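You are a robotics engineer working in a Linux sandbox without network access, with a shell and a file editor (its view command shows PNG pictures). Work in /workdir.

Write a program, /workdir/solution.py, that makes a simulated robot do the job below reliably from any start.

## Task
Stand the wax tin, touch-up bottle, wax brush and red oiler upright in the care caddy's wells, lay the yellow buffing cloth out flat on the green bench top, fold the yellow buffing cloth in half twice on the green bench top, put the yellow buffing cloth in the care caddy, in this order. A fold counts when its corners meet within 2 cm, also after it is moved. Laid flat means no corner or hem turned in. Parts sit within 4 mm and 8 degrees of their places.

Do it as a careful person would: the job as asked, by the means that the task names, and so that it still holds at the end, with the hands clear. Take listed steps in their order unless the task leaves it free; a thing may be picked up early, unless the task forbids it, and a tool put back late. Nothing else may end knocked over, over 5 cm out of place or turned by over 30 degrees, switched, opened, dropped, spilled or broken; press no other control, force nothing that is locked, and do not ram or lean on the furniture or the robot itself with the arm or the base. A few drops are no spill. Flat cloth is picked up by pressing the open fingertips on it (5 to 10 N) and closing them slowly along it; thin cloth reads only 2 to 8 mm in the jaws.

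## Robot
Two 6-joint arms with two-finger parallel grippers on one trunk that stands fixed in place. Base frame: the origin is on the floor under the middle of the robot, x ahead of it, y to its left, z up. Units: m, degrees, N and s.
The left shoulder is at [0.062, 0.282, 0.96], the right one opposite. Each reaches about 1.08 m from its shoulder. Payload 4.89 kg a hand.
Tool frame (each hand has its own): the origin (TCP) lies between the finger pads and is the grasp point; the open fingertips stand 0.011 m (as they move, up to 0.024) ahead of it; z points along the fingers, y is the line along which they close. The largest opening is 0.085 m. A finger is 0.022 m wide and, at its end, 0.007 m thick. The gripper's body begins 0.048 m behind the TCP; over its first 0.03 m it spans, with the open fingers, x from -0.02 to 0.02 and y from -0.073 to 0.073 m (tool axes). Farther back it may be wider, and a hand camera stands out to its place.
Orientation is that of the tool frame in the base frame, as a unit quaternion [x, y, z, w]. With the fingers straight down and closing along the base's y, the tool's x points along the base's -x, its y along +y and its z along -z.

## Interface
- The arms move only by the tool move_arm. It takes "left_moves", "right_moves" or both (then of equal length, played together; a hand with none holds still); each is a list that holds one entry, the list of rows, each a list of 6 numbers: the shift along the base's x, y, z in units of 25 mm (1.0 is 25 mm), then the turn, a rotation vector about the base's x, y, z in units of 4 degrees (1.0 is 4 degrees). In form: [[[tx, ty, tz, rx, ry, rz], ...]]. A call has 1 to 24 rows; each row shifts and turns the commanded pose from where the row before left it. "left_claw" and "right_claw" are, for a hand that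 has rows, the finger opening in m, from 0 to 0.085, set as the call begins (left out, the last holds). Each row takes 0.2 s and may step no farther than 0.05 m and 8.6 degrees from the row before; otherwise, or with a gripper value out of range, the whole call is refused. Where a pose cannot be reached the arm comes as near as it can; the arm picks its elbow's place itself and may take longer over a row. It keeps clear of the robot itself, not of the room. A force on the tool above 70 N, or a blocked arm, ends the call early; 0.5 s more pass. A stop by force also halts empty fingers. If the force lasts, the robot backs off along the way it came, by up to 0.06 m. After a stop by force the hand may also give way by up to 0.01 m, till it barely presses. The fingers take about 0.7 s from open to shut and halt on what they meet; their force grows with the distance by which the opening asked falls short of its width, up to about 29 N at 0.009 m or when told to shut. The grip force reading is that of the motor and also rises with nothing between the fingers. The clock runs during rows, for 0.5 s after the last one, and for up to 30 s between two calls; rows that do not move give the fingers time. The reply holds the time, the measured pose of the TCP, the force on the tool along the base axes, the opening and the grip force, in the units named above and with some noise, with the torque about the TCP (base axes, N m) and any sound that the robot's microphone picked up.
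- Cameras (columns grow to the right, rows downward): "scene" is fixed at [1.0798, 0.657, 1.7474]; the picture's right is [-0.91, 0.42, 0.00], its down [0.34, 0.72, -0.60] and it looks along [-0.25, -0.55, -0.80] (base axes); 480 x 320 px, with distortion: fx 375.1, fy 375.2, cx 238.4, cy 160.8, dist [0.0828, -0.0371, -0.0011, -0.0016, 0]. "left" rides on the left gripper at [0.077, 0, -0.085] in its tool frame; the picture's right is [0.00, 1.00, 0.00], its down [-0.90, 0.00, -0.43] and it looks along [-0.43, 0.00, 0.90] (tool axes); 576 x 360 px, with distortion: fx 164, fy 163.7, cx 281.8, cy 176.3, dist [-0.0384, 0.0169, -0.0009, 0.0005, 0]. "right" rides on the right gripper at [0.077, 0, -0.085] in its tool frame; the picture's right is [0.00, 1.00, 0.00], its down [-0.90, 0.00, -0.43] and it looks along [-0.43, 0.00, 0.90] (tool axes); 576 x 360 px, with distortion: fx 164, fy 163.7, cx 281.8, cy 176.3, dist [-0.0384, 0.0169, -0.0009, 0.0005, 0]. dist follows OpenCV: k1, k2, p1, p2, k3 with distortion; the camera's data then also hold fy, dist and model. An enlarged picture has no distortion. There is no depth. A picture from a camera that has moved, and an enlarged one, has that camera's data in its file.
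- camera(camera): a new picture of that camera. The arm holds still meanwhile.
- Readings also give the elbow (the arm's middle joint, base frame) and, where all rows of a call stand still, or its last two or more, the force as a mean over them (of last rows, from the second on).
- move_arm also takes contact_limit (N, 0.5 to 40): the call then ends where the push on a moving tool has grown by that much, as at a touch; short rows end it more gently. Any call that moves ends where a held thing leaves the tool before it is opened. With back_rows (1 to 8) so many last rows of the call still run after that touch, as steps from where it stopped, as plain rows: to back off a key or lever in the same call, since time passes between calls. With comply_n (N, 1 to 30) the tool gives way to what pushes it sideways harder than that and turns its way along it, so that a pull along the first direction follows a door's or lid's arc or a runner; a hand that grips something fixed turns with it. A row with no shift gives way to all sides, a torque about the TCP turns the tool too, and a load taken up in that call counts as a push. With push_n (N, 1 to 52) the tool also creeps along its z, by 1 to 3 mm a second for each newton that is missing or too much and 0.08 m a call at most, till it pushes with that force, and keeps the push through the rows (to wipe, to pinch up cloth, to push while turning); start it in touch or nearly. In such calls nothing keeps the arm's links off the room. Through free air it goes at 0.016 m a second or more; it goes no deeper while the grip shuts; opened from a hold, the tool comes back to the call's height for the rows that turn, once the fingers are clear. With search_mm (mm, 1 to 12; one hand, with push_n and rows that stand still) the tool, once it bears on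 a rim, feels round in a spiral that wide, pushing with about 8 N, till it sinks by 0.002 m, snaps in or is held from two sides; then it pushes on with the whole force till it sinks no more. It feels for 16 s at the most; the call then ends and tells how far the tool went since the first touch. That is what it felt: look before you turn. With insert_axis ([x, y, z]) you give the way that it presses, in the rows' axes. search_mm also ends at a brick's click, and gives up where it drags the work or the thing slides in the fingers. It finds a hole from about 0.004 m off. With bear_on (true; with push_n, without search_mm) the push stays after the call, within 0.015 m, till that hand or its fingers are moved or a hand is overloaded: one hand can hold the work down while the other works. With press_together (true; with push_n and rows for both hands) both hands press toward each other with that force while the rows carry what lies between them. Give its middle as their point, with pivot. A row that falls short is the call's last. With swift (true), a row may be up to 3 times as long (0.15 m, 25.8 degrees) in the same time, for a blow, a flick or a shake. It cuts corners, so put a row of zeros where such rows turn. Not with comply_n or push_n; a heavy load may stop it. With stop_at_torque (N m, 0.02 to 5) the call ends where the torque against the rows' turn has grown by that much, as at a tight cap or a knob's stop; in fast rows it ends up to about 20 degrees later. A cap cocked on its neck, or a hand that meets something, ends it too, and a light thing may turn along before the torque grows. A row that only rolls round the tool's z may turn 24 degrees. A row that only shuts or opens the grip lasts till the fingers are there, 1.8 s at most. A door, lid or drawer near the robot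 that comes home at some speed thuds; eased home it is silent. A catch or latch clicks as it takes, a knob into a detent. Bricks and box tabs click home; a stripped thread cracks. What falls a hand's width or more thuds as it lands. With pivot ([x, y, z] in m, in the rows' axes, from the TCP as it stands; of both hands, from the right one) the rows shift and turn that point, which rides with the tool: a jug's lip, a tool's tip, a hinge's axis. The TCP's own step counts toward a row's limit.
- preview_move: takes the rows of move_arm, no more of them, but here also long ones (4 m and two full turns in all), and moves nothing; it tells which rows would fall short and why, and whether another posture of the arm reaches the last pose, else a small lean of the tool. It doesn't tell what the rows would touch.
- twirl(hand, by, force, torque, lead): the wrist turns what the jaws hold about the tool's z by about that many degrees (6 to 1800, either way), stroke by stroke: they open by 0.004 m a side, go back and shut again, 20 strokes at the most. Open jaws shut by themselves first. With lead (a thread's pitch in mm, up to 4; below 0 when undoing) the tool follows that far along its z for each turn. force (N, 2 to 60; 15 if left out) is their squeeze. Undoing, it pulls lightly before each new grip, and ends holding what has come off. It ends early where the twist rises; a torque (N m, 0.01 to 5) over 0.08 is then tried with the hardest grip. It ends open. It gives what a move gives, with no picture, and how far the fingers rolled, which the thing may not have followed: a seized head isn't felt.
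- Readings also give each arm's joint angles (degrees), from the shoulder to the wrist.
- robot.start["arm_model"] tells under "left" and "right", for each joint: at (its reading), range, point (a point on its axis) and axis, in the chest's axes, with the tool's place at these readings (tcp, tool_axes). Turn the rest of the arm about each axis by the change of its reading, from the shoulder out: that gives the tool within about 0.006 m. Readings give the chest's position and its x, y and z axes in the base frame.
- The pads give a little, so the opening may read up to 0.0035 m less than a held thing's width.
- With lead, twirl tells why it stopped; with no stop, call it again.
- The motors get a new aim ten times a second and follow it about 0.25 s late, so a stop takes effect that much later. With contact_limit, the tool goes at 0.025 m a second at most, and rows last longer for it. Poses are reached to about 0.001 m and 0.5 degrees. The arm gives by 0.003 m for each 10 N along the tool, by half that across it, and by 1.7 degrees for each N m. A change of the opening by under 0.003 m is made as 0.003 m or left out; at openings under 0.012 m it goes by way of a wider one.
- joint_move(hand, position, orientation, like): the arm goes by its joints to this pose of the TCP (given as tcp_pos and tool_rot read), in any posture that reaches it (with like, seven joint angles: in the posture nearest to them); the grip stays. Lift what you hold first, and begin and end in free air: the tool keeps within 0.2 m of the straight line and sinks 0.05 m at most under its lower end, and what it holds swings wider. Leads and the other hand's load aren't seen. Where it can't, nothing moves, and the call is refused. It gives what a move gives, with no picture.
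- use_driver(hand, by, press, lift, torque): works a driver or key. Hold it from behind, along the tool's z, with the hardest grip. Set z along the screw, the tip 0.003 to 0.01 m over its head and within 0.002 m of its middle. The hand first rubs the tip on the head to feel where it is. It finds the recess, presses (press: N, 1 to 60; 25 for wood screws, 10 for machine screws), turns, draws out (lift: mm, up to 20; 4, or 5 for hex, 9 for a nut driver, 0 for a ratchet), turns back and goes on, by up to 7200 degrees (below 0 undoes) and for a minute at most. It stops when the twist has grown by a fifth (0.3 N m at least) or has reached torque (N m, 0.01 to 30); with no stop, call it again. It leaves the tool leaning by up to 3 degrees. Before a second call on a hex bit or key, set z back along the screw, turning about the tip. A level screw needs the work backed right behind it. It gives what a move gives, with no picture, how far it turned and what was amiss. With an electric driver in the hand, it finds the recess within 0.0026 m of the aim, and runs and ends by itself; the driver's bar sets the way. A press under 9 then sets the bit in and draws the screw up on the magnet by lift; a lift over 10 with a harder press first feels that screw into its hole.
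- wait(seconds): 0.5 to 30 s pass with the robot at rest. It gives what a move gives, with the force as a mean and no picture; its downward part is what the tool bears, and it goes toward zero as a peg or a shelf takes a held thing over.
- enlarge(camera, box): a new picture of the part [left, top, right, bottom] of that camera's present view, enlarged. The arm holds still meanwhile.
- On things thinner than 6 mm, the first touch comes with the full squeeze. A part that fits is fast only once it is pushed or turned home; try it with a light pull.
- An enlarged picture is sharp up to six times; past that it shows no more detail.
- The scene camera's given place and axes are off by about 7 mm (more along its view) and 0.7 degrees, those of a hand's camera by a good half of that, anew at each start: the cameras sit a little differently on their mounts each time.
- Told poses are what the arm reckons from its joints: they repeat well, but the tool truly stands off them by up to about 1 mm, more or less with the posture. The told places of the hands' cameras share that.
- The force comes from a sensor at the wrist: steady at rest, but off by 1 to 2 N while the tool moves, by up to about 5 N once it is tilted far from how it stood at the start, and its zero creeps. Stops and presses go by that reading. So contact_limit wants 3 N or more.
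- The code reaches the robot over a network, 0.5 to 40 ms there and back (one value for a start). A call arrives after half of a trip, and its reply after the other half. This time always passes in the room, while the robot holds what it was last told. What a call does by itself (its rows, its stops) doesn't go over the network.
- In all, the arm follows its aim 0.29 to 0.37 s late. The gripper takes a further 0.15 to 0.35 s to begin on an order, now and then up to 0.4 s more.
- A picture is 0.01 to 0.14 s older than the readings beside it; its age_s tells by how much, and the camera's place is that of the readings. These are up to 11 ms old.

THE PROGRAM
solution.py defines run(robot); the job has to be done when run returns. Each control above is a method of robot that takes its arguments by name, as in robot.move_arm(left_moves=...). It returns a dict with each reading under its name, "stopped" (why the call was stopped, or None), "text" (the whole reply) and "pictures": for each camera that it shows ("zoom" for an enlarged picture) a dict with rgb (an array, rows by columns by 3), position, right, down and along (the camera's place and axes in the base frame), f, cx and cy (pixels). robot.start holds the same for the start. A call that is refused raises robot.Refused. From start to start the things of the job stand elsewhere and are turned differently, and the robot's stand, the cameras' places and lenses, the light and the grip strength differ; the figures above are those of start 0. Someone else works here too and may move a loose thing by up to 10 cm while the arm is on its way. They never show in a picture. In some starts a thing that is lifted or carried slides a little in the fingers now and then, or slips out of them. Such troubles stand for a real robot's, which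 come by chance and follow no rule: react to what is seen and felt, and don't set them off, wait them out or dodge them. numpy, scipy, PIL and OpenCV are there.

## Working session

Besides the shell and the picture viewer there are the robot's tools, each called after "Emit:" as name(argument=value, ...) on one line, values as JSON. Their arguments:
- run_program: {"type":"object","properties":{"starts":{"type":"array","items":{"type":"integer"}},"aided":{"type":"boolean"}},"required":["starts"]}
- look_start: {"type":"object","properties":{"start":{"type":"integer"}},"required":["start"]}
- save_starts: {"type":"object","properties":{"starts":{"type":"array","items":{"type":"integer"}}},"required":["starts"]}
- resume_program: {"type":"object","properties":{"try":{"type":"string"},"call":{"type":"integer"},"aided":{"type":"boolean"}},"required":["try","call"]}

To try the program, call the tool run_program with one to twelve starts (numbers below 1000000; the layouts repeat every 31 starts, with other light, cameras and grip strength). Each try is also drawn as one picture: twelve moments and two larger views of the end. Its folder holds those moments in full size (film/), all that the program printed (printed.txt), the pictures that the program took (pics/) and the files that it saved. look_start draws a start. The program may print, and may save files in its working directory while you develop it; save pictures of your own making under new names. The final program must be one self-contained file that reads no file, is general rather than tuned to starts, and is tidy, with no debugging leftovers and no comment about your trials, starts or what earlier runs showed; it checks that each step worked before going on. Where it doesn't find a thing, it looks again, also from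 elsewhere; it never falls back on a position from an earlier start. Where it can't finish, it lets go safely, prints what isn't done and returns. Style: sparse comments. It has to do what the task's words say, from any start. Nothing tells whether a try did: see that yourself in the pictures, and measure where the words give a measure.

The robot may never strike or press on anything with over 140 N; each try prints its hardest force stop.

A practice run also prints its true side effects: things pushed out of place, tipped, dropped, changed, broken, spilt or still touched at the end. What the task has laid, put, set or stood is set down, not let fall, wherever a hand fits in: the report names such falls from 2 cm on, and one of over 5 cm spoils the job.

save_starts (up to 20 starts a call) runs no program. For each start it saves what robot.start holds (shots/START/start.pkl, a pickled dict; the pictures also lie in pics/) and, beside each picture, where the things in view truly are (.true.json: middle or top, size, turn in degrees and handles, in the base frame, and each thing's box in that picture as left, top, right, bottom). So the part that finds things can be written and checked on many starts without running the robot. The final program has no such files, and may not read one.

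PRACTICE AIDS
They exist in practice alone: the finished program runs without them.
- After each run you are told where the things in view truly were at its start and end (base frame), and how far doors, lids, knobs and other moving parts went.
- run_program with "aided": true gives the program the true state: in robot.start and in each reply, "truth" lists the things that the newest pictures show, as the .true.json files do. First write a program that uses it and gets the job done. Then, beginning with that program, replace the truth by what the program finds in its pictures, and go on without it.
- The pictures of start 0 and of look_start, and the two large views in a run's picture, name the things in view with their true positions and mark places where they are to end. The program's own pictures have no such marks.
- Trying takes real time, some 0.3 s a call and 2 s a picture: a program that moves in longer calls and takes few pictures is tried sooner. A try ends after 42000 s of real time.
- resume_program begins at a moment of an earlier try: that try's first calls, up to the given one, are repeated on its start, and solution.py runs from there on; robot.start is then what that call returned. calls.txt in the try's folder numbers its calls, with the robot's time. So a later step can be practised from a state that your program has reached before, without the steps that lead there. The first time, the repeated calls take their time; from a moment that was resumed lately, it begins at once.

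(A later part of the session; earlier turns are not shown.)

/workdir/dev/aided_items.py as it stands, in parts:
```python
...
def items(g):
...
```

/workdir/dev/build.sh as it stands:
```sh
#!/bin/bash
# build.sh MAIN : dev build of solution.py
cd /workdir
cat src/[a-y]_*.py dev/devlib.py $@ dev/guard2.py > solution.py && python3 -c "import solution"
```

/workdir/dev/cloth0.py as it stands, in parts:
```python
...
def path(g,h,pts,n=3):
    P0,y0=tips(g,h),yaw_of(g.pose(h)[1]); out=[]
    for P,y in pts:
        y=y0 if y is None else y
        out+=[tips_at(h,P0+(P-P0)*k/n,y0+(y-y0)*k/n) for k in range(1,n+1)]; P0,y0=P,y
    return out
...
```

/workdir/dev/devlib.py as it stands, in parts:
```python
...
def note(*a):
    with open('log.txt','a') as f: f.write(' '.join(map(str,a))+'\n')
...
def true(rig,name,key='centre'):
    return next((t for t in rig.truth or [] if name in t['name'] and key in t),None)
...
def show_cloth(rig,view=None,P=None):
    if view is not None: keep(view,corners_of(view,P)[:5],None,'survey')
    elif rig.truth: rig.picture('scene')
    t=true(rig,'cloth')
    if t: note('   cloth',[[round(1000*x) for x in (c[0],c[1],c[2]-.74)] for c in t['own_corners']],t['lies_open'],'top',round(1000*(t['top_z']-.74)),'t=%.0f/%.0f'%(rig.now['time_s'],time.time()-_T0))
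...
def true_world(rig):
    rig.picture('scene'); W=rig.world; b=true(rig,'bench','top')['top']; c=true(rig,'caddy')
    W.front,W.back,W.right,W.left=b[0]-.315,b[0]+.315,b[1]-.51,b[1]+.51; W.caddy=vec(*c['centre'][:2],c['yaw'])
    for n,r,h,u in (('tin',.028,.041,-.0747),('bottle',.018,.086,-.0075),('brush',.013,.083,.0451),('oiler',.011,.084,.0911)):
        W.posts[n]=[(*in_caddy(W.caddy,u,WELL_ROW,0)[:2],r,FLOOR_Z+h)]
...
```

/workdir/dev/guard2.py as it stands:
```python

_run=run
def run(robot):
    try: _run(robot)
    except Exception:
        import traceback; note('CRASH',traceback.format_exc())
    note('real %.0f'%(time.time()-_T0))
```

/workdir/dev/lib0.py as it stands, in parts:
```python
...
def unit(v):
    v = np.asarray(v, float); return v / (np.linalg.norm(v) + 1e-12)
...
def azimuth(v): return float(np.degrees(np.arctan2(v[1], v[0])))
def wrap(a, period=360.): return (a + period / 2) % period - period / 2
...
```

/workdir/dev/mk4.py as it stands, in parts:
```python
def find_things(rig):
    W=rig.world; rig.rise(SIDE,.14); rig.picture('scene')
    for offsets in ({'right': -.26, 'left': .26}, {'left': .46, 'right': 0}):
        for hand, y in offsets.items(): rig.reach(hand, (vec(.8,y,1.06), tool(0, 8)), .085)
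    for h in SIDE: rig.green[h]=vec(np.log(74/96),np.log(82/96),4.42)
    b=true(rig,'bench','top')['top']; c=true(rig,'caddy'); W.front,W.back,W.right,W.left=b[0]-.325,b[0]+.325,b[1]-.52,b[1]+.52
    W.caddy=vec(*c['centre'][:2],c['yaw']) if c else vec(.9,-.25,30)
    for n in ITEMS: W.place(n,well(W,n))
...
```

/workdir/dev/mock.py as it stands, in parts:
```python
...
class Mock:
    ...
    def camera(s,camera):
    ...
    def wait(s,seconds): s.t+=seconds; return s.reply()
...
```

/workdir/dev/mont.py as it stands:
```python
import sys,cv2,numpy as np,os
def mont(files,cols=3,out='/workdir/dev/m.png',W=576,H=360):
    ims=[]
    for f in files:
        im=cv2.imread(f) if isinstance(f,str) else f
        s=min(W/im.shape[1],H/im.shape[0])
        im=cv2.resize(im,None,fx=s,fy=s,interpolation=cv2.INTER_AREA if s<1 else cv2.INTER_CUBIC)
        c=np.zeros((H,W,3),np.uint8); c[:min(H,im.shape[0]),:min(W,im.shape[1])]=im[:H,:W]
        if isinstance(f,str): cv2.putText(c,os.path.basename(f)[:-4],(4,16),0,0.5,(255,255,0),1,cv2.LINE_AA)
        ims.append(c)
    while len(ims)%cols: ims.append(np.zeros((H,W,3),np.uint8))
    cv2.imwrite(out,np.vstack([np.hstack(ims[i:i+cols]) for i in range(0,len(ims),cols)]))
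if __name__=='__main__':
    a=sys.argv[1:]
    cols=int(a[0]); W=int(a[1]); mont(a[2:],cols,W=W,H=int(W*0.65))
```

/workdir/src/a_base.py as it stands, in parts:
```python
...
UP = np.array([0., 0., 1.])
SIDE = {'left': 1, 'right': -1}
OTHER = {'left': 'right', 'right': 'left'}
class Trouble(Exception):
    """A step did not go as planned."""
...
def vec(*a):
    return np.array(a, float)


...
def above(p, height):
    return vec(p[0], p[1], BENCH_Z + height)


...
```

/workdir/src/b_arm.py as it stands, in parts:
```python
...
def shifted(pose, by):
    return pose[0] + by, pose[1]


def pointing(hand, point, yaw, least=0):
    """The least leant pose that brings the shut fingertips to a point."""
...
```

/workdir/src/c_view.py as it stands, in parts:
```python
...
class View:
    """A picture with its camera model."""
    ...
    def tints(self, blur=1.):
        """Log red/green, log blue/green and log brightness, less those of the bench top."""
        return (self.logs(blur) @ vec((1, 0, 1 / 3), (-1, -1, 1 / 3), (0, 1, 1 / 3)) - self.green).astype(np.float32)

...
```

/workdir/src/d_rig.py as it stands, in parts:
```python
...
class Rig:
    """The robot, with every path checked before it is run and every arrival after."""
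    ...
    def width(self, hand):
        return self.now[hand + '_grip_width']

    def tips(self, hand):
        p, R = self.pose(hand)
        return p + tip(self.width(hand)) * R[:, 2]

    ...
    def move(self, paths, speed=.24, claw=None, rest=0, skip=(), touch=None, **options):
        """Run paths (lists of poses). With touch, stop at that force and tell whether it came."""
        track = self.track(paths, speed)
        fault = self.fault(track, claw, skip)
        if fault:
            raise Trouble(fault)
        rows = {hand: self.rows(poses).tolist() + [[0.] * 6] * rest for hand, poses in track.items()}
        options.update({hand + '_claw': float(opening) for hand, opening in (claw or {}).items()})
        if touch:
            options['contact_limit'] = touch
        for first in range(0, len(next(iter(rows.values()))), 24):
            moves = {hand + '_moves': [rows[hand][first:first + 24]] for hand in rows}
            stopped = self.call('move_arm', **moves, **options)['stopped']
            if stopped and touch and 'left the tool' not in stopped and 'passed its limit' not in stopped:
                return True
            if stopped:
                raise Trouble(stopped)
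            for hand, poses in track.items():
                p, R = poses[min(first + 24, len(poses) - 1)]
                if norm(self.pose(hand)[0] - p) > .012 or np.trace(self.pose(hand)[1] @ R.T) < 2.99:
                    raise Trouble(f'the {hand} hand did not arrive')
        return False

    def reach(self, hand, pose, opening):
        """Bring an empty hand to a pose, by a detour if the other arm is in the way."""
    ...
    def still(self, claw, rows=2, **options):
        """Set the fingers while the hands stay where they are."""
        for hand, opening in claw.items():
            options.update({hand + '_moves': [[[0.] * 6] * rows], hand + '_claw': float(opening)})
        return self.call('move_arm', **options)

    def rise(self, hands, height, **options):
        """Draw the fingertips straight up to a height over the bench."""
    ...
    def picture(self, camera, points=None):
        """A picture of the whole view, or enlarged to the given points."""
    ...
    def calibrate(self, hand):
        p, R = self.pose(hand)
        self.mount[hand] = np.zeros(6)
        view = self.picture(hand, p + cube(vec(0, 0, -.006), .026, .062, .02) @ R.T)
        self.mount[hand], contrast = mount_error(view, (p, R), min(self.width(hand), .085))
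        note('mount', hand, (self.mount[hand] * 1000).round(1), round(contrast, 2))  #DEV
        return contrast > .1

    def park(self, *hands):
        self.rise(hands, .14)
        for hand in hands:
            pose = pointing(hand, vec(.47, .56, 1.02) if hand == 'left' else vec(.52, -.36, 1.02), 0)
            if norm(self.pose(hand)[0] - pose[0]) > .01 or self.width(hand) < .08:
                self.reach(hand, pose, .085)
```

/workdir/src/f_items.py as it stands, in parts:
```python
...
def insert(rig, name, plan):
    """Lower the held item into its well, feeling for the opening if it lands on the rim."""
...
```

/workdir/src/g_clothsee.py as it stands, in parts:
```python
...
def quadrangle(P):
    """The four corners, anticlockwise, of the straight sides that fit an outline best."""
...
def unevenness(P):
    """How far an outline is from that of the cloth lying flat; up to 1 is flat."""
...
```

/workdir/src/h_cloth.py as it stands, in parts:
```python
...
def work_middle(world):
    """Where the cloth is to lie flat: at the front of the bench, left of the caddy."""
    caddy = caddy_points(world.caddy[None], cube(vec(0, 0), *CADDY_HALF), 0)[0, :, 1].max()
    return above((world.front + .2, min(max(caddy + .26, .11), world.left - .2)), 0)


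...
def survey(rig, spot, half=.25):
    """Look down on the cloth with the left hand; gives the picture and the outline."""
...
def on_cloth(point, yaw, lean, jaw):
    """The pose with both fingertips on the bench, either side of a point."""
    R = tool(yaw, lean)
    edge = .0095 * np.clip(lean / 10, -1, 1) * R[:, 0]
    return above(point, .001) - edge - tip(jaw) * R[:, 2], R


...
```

View /workdir/dev/m.png

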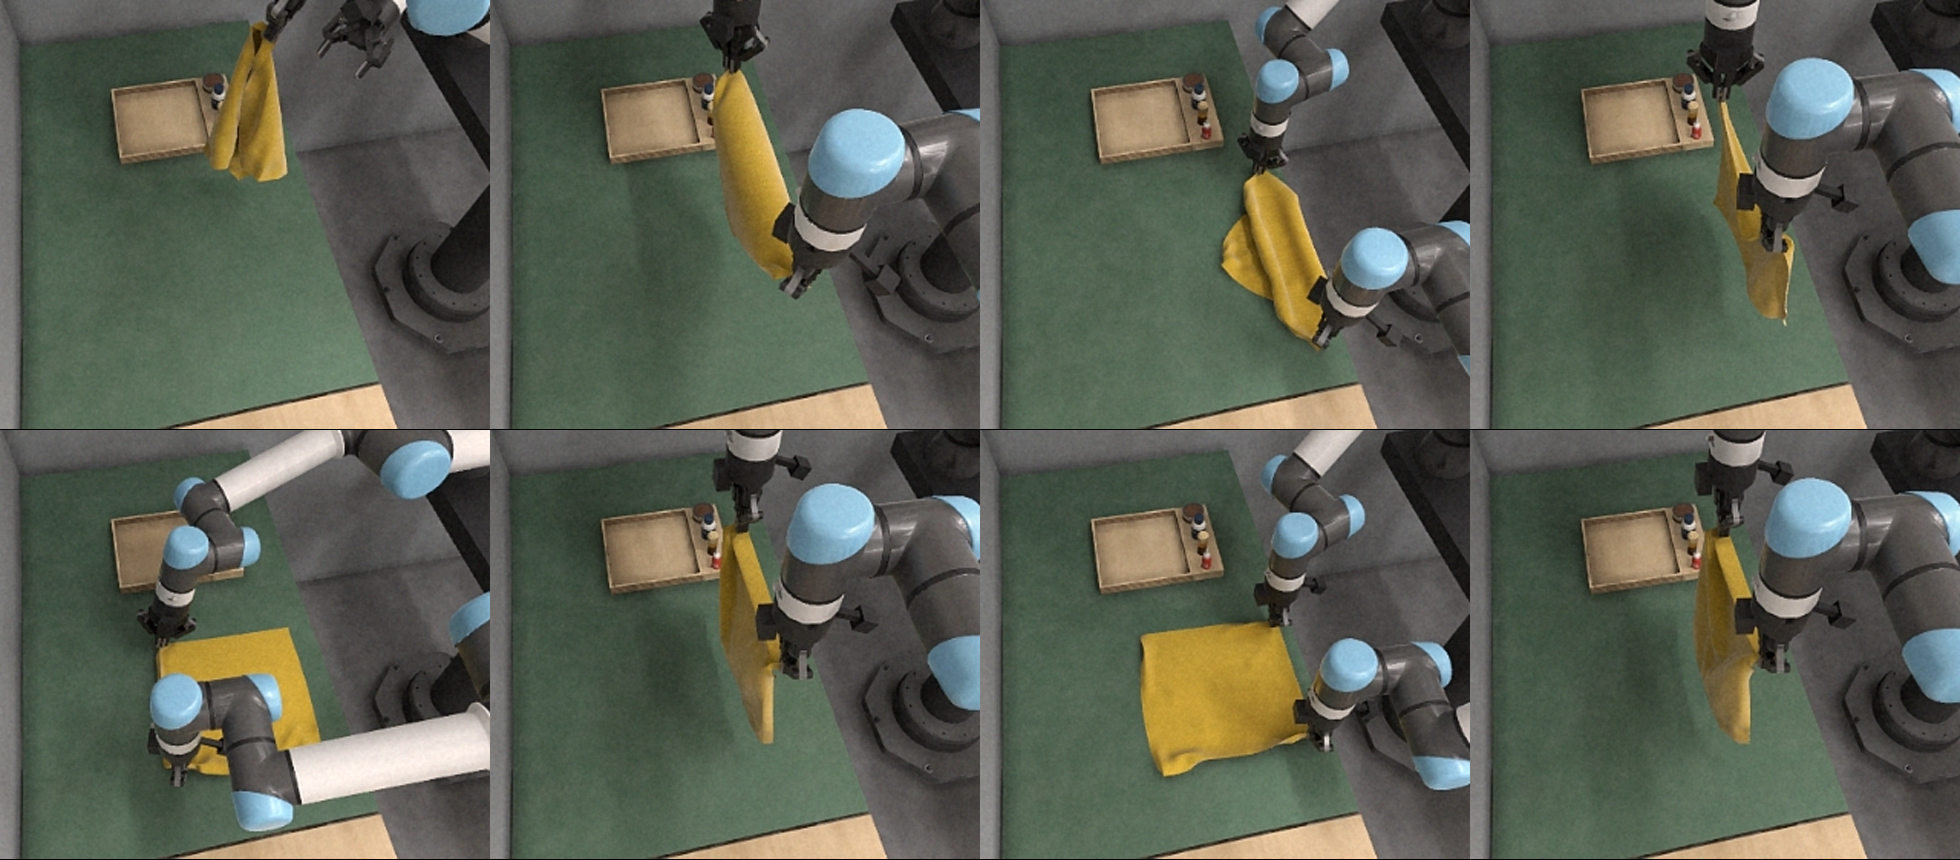

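```bash
cd /workdir; for s in 69 74; do sed -n '/^FLAT/,$p' runs/016_start$s/log.txt | cut -c1-150; done; python3 - <<E
import sys; sys.path.insert(0,'dev')
import cv2,glob
from mont import mont
ims=[]
for s in (69,74):
    v=sorted(glob.glob(f'runs/016_start{s}/v*.jpg'))[-6:]
    sc=sorted(glob.glob(f'runs/016_start{s}/pics/*_scene.png'))[-7:]
    c=lambda f: cv2.imread(f)[30:320,80:440]
    ims+=[v[1],c(sc[3]),v[2],v[3],v[4],c(sc[4]),c(sc[5]),v[5]]
mont(ims,4,W=490,H=330)
E
```

```text
FLAT 294
   pinch left 0.0053 lean 0 right 0.0029 lean 0
   cloth [[643, 288, 4], [648, -41, 1], [941, -36, 1], [890, 266, 1]] 0.83 top 20 t=518/1212
   cloth [[513, 273, 40], [498, -52, 24], [499, -58, 25], [513, 241, 38]] 0.11 top 190 t=524/1231
   cloth [[626, 284, 6], [633, -47, 5], [636, -53, 5], [639, 260, 3]] 0.49 top 24 t=540/1267
FOLD1 313
   shape [344. 174. 327. 157.] blunt 13 skew 13 area 0.502
   pinch left 0.0036 lean 12 right 0.0041 lean 30
   cloth [[619, 264, 5], [631, -20, 4], [634, -27, 4], [637, 249, 3]] 0.42 top 26 t=557/1306
   cloth [[614, -8, 38], [635, -39, 41], [625, -32, 31], [634, -10, 43]] 0.08 top 194 t=562/1331
   cloth [[603, 137, 1], [630, 118, 6], [625, 105, 7], [635, 125, 1]] 0.25 top 33 t=578/1383
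FOLD2 332
   shape [162. 176. 180. 163.] blunt 19 skew 11 area 0.262
   cloth [[579, 99, 1], [584, 66, 6], [571, 61, 8], [589, 69, -9]] 0.26 top 33 t=589/1408
SLID 339
   level grip 0.0036
   cloth [[633, -37, 7], [668, -34, 288], [662, -40, 301], [668, -33, 280]] 0.13 top 301 t=605/1438
   cloth [[1006, -345, 7], [1031, -343, 237], [1024, -349, 250], [1033, -342, 229]] 0.13 top 250 t=610/1458
   cloth [[934, -329, 7], [787, -325, 13], [769, -329, 20], [788, -325, 7]] 0.26 top 32 t=620/1495
STOWED
real 1497
FLAT 248
   pinch left 0.0036 lean 0 right 0.0028 lean 0
   cloth [[636, -59, 1], [929, -59, 13], [943, 270, 1], [646, 278, 4]] 0.9 top 17 t=423/848
   cloth [[487, -55, 20], [497, -48, 23], [493, 279, 22], [493, 273, 24]] 0.1 top 189 t=428/866
   cloth [[618, -56, 3], [619, -56, 1], [626, 278, 1], [626, 274, 5]] 0.5 top 7 t=444/894
FOLD1 267
   shape [170. 334. 168. 339.] blunt 5 skew 3 area 0.520
   pinch left 0.0052 lean 0 right 0.0036 lean 36
   cloth [[616, -35, 3], [618, -35, 1], [653, 277, 1], [646, 259, 5]] 0.45 top 22 t=465/944
   cloth [[616, -31, 31], [703, -18, 1], [746, 21, 1], [661, -5, 33]] 0.11 top 193 t=469/968
   cloth [[624, 103, 1], [722, 103, 1], [753, 96, 1], [651, 161, 1]] 0.33 top 29 t=485/1018
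FOLD2 286
   shape [180. 233. 206. 183.] blunt 45 skew 50 area 0.339
   cloth [[572, 72, -24], [637, 10, 1], [658, -14, 1], [617, 100, 1]] 0.33 top 36 t=496/1037
SLID 293
   level grip 0.002
   cloth [[665, -29, 289], [593, -67, -2], [657, -22, 1], [623, 54, 1]] 0.17 top 300 t=512/1066
   cloth [[750, -173, 238], [697, -148, 22], [684, -95, 1], [670, -133, 3]] 0.2 top 250 t=515/1083
   cloth [[916, -341, 33], [709, -192, 27], [696, -100, 1], [710, -162, 62]] 0.36 top 76 t=524/1118
STOWED
real 1120
```

View /workdir/dev/m.png

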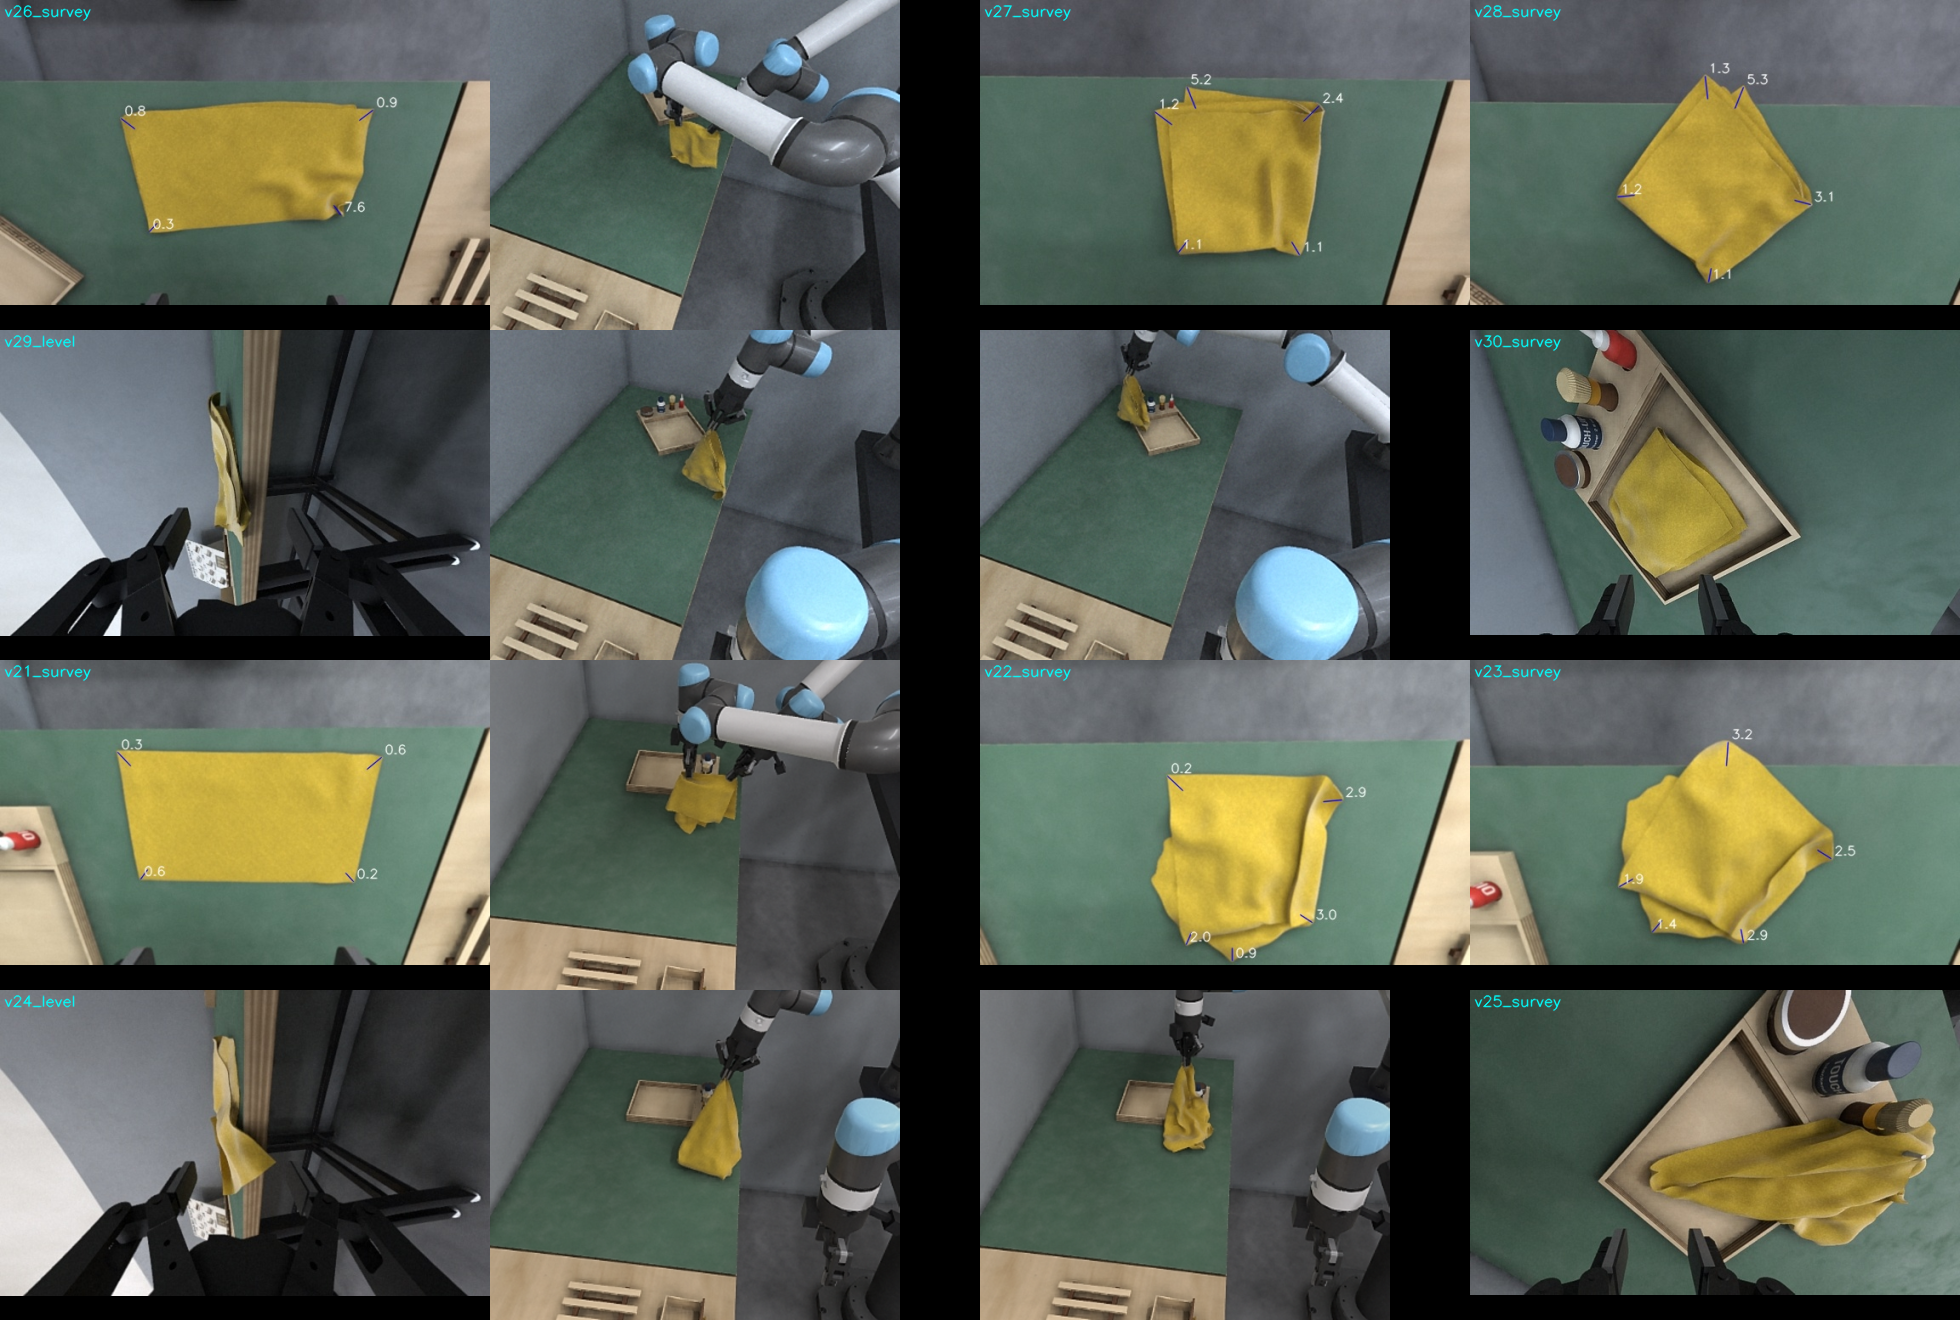

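```bash
cd /workdir; grep -H "^ROUND 1 " runs/016_*/log.txt | sed 's/.log.txt:/ /'; 
python3 - <<E
import re
p='src/d_rig.py'; s=open(p).read()
s=s.replace("options.update({hand + '_claw': float(opening) for hand, opening in (claw or {}).items()})","options.update({hand + '_claw': min(float(opening), .085) for hand, opening in (claw or {}).items()})")
s=s.replace("hand + '_claw': float(opening)})\n        return","hand + '_claw': min(float(opening), .085)})\n        return")
open(p,'w').write(s)
p='dev/devlib.py'; s=open(p).read()
s=s.replace("b[0]-.315,b[0]+.315,b[1]-.51,b[1]+.51","b[0]-.325,b[0]+.325,b[1]-.52,b[1]+.52")
open(p,'w').write(s)
E
cat > dev/att.py <<E

def attach(robot):
    rig=Rig(robot); rig.lens={}
    for h in ('scene','left','right'): rig.lens[h]=robot.camera(camera=h)['pictures'][h]
    rig.now=robot.wait(seconds=.5); true_world(rig)
    free=[h for h in SIDE if rig.width(h)>.03]
    if free: rig.rise(free,.12); rig.still({h:.085 for h in free},4)
    for h in free: rig.calibrate(h)
    for h in SIDE:
        v=View(rig.lens[h]); T=v.tints().reshape(-1,3); g=T[(T[:,0]<-.1)&(T[:,1]<-.02)&(T[:,1]>-.4)&(T[:,2]>3.6)]
        rig.green[h]=np.median(g,0)
    note('ITEMS DONE',work_middle(rig.world),rig.green['left'].round(2),rig.green['right'].round(2)); return rig
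def own(rig):
    rig.picture('scene'); return np.array(true(rig,'cloth')['own_corners'])
E
cat > dev/x6.py <<'E'

def tip_pose(hand, point, yaw):
    pose = pointing(hand, above(point, .001), yaw)
    R = pose[1]
    return shifted(pose, (.0095 * abs(R[2, 0]) + .0065 * abs(R[2, 1])) * UP)

def land(rig, hand, pose, jaw=0, force=4):
    rig.rise([hand], .07)
    rig.reach(hand, shifted(pose, .07 * UP), jaw)
    rig.move({hand: [shifted(pose, .012 * UP)]}, .12)
    if not rig.move({hand: [shifted(pose, -.006 * UP)]}, touch=force): raise Trouble('no touch')
    return (rig.pose(hand)[0] - pose[0])[2]

def sweep(rig, hand, pin, a, b, force=3):
    other = OTHER[hand]
    rig.rise(SIDE, .1)
    rig.move({hand: [tip_pose(hand, a, 0)[:1] and shifted(tip_pose(hand, b, 0), .12 * UP)]}, claw={hand: 0})
    d = land(rig, other, tip_pose(other, pin, 0), 0, 6)
    rig.still({other: 0}, 3, push_n=12, bear_on=True)
    yaw = wrap(azimuth(b - a) + 90, 180)
    e = land(rig, hand, tip_pose(hand, a, yaw), 0, 3)
    note('   landed', round(d, 4), round(e, 4), rig.now[hand + '_wrist_force'], rig.now[other + '_wrist_force'])
    rig.move({hand: [shifted(tip_pose(hand, b, yaw), e * UP)]}, .04, push_n=force)
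    note('   swept', (rig.tips(hand) - b).round(4), rig.now[hand + '_wrist_force'], rig.now[other + '_wrist_force'])
    rig.rise([hand], .1); rig.rise([other], .1)

def twirl_cloth(rig, middle, goal, twist, jaw=.085):
    start, end = on_cloth(middle, -twist / 2, 0, jaw), on_cloth(goal, twist / 2, 0, jaw)
    rig.park('right')
    e = land(rig, 'left', start, jaw)
    n = int(abs(twist) / 3) + 1
    path = [shifted(on_cloth(middle + t * (goal - middle), (t - .5) * twist, 0, jaw), e * UP) for t in np.arange(1, n + 1) / n]
    rig.move({'left': path}, .05, push_n=6)

def run(robot):
    rig = attach(robot); W = rig.world; M = work_middle(W)
    def look(tag):
        view, P = survey(rig, M); note('ROUND', tag, rig.n); unevenness(P); return quadrangle(P), P
    Q, P = look(0)
    for hand, s in SIDE.items():
        try:
            c = max(Q, key=lambda q: q[0] + s * q[1]); m = Q.mean(0); d = unit(c - m)
            sweep(rig, hand, m - .04 * d, c - .1 * d, c + .025 * d)
        except Trouble as t: note('TROUBLE', t)
        Q, P = look(hand)
    for k in range(2):
        twirl_cloth(rig, Q.mean(0), M + (0.0, .03, 0), 90); rig.rise(['left'], .1)
        Q, P = look('turn')
    m = Q.mean(0)
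    start = on_cloth(m, 0, 0, .085); e = land(rig, 'left', start, .085)
    back = (W.front + .165 - .07 - m[0]) * vec(1, 0, 0)
    rig.move({'left': [shifted(start, e * UP + back)]}, .05, push_n=6, rest=5); show_cloth(rig)
    rig.move({'left': [shifted(start, e * UP)]}, .05, push_n=6); rig.rise(['left'], .1)
    look('edge')
E
bash dev/build.sh dev/att.py dev/x6.py
```

```text
runs/016_start62 ROUND 1 call 212
runs/016_start64 ROUND 1 call 200
runs/016_start67 ROUND 1 call 178
runs/016_start69 ROUND 1 call 190
runs/016_start73 ROUND 1 call 131
runs/016_start74 ROUND 1 call 170
runs/016_start78 ROUND 1 call 345
runs/016_start82 ROUND 1 call 151
runs/016_start83 ROUND 1 call 153
```

Emit:
resume_program(try="016_start83", call=153, aided=true)

```text
start 83: the program ran to its end; ended at 262 s after 16 calls; force stops 0; side effects: ck cloth is still touched; picture: runs/017_start83/film.png
truly, at the start (base frame, m): care caddy middle [0.866, -0.306, 0.753], turned 89.0 degrees; small wax tin middle [0.613, 0.134, 0.76], turned 114.0 degrees; touch-up bottle middle [0.707, -0.128, 0.783], turned 67.0 degrees; wax brush middle [0.638, 0.309, 0.782], turned -77.0 degrees; red oiler middle [0.739, 0.296, 0.782], turned -102.0 degrees; yellow buffing cloth middle [0.89, 0.15, 0.763], its own corners [[0.846, 0.152, 0.741], [0.903, 0.053, 0.743], [0.853, 0.161, 0.768], [0.926, 0.287, 0.741]], 18% lying open; green bench top top [0.92, -0.125, 0.74], turned -90.0 degrees; care caddy top [0.904, -0.306, 0.746], turned 89.0 degrees
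truly, at the end (base frame, m): care caddy middle [0.865, -0.305, 0.753], turned 90.0 degrees; small wax tin middle [0.754, -0.379, 0.766], turned 103.0 degrees; touch-up bottle middle [0.754, -0.313, 0.789], turned 122.0 degrees; wax brush middle [0.755, -0.26, 0.788], turned -37.0 degrees; red oiler middle [0.756, -0.213, 0.788], turned 146.0 degrees; yellow buffing cloth middle [0.82, 0.134, 0.742], its own corners [[0.94, 0.26, 0.746], [0.956, -0.01, 0.741], [0.65, -0.028, 0.741], [0.669, 0.307, 0.741]], 92% lying open; green bench top top [0.92, -0.125, 0.74], turned -90.0 degrees; care caddy top [0.903, -0.306, 0.746], turned 90.0 degrees; bed slat middle [0.89, 0.488, 0.753], turned -90.0 degrees; bed slat middle [0.89, 0.529, 0.753], turned -90.0 degrees; bed slat middle [0.89, 0.57, 0.753], turned -90.0 degrees; slat rest middle [0.89, 0.59, 0.745], turned -90.0 degrees; model drawer middle [0.704, 0.545, 0.765], turned -93.0 degrees; bed slat middle [0.89, 0.611, 0.753], turned -90.0 degrees
```

Emit:
resume_program(try="016_start82", call=151, aided=true)

```text
start 82: the program ran to its end; ended at 342 s after 56 calls; force stops 0; side effects: none; picture: runs/018_start82/film.png
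truly, at the start (base frame, m): care caddy middle [0.916, -0.217, 0.753], turned 143.0 degrees; small wax tin middle [0.741, 0.021, 0.76], turned 6.0 degrees; touch-up bottle middle [0.685, 0.181, 0.783], turned 95.0 degrees; wax brush middle [0.779, 0.101, 0.782], turned -126.0 degrees; red oiler middle [0.678, 0.296, 0.782], turned 26.0 degrees; yellow buffing cloth middle [0.826, 0.278, 0.764], its own corners [[0.756, 0.277, 0.741], [0.798, 0.184, 0.741], [0.761, 0.255, 0.766], [0.907, 0.399, 0.742]], 17% lying open; green bench top top [0.92, -0.075, 0.74], turned -90.0 degrees; care caddy top [0.939, -0.186, 0.746], turned 143.0 degrees; model drawer middle [0.704, 0.595, 0.765], turned -93.0 degrees; bed slat middle [0.89, 0.538, 0.753], turned -90.0 degrees; bed slat middle [0.89, 0.579, 0.753], turned -90.0 degrees
truly, at the end (base frame, m): care caddy middle [0.91, -0.216, 0.753], turned 143.0 degrees; small wax tin middle [0.905, -0.349, 0.766], turned -12.0 degrees; touch-up bottle middle [0.851, -0.31, 0.789], turned 69.0 degrees; wax brush middle [0.807, -0.278, 0.788], turned -134.0 degrees; red oiler middle [0.771, -0.249, 0.788], turned -22.0 degrees; yellow buffing cloth middle [0.794, 0.262, 0.748], its own corners [[0.596, 0.282, 0.741], [0.816, 0.41, 0.759], [0.869, 0.167, 0.746], [0.73, 0.149, 0.748]], 45% lying open; green bench top top [0.92, -0.075, 0.74], turned -90.0 degrees; care caddy top [0.932, -0.186, 0.746], turned 143.0 degrees; bed slat middle [0.89, 0.538, 0.753], turned -90.0 degrees; bed slat middle [0.89, 0.579, 0.753], turned -90.0 degrees
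```

```bash
cd /workdir; cut -c1-220 runs/017_start83/log.txt | tail -22; cut -c1-200 runs/018_start82/log.txt | grep -v '^mount'; python3 dev/mont.py 3 500 runs/018_start82/v*.jpg
```

```text
    try: _run(robot)
         ~~~~^^^^^^^
  File "solution.py", line 1541, in run
    Q, P = look(hand)
           ~~~~^^^^^^
  File "solution.py", line 1534, in look
    view, P = survey(rig, M); note('ROUND', tag, rig.n); unevenness(P); return quadrangle(P), P
              ~~~~~~^^^^^^^^
  File "solution.py", line 1082, in survey
    rig.park('right')
    ~~~~~~~~^^^^^^^^^
  File "solution.py", line 547, in park
    self.rise(hands, .14)
    ~~~~~~~~~^^^^^^^^^^^^
  File "solution.py", line 522, in rise
    self.move(paths, **options)
    ~~~~~~~~~^^^^^^^^^^^^^^^^^^
  File "solution.py", line 479, in move
    raise Trouble(fault)
<run_path>.Trouble: the arms would meet at [0.79 0.1  0.81]

real 475
ITEMS DONE [0.795      0.23119861 0.74      ] [-0.25 -0.13  4.59] [-0.24 -0.14  4.75]
   cloth [[964, 368, 1], [964, 107, 19], [663, 141, 3], [633, 368, 8]] 0.77 top 29 t=265/606
ROUND 0 6
   shape [269. 312. 286. 299.] blunt 13 skew 12 area 0.786
   landed -0.0002 0.0003 [0.5, 0.3, 2.5] [-1.6, -1.7, 11.6]
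   swept [ 0.0005 -0.0003  0.0004] [-3.0, -2.7, 4.8] [2.3, 0.7, 12.3]
   cloth [[959, 395, 10], [965, 154, 18], [666, 149, 5], [665, 380, 8]] 0.65 top 29 t=295/659
ROUND left 22
   shape [296. 222. 267. 282.] blunt 14 skew 30 area 0.658
TROUBLE the right hand cannot reach [0.97 0.14 0.74]
   cloth [[959, 395, 10], [965, 154, 18], [666, 149, 5], [665, 380, 8]] 0.65 top 29 t=296/660
ROUND right 24
   shape [296. 222. 267. 282.] blunt 15 skew 30 area 0.658
   cloth [[774, 435, 1], [966, 240, 18], [747, 145, 10], [645, 272, 8]] 0.48 top 56 t=312/692
ROUND turn 33
   shape [253. 211. 215. 227.] blunt 12 skew 28 area 0.488
   cloth [[616, 306, 1], [870, 395, 19], [866, 165, 16], [726, 155, 8]] 0.43 top 37 t=328/723
ROUND turn 42
   shape [214. 181. 228. 269.] blunt 20 skew 116 area 0.428
   cloth [[583, 295, -70], [768, 397, 19], [816, 169, 3], [628, 155, 8]] 0.43 top 36 t=336/739
   cloth [[596, 282, 1], [816, 410, 19], [869, 167, 6], [730, 149, 8]] 0.45 top 34 t=342/748
ROUND edge 52
   shape [220. 191. 256. 284.] blunt 35 skew 150 area 0.448
real 748
```

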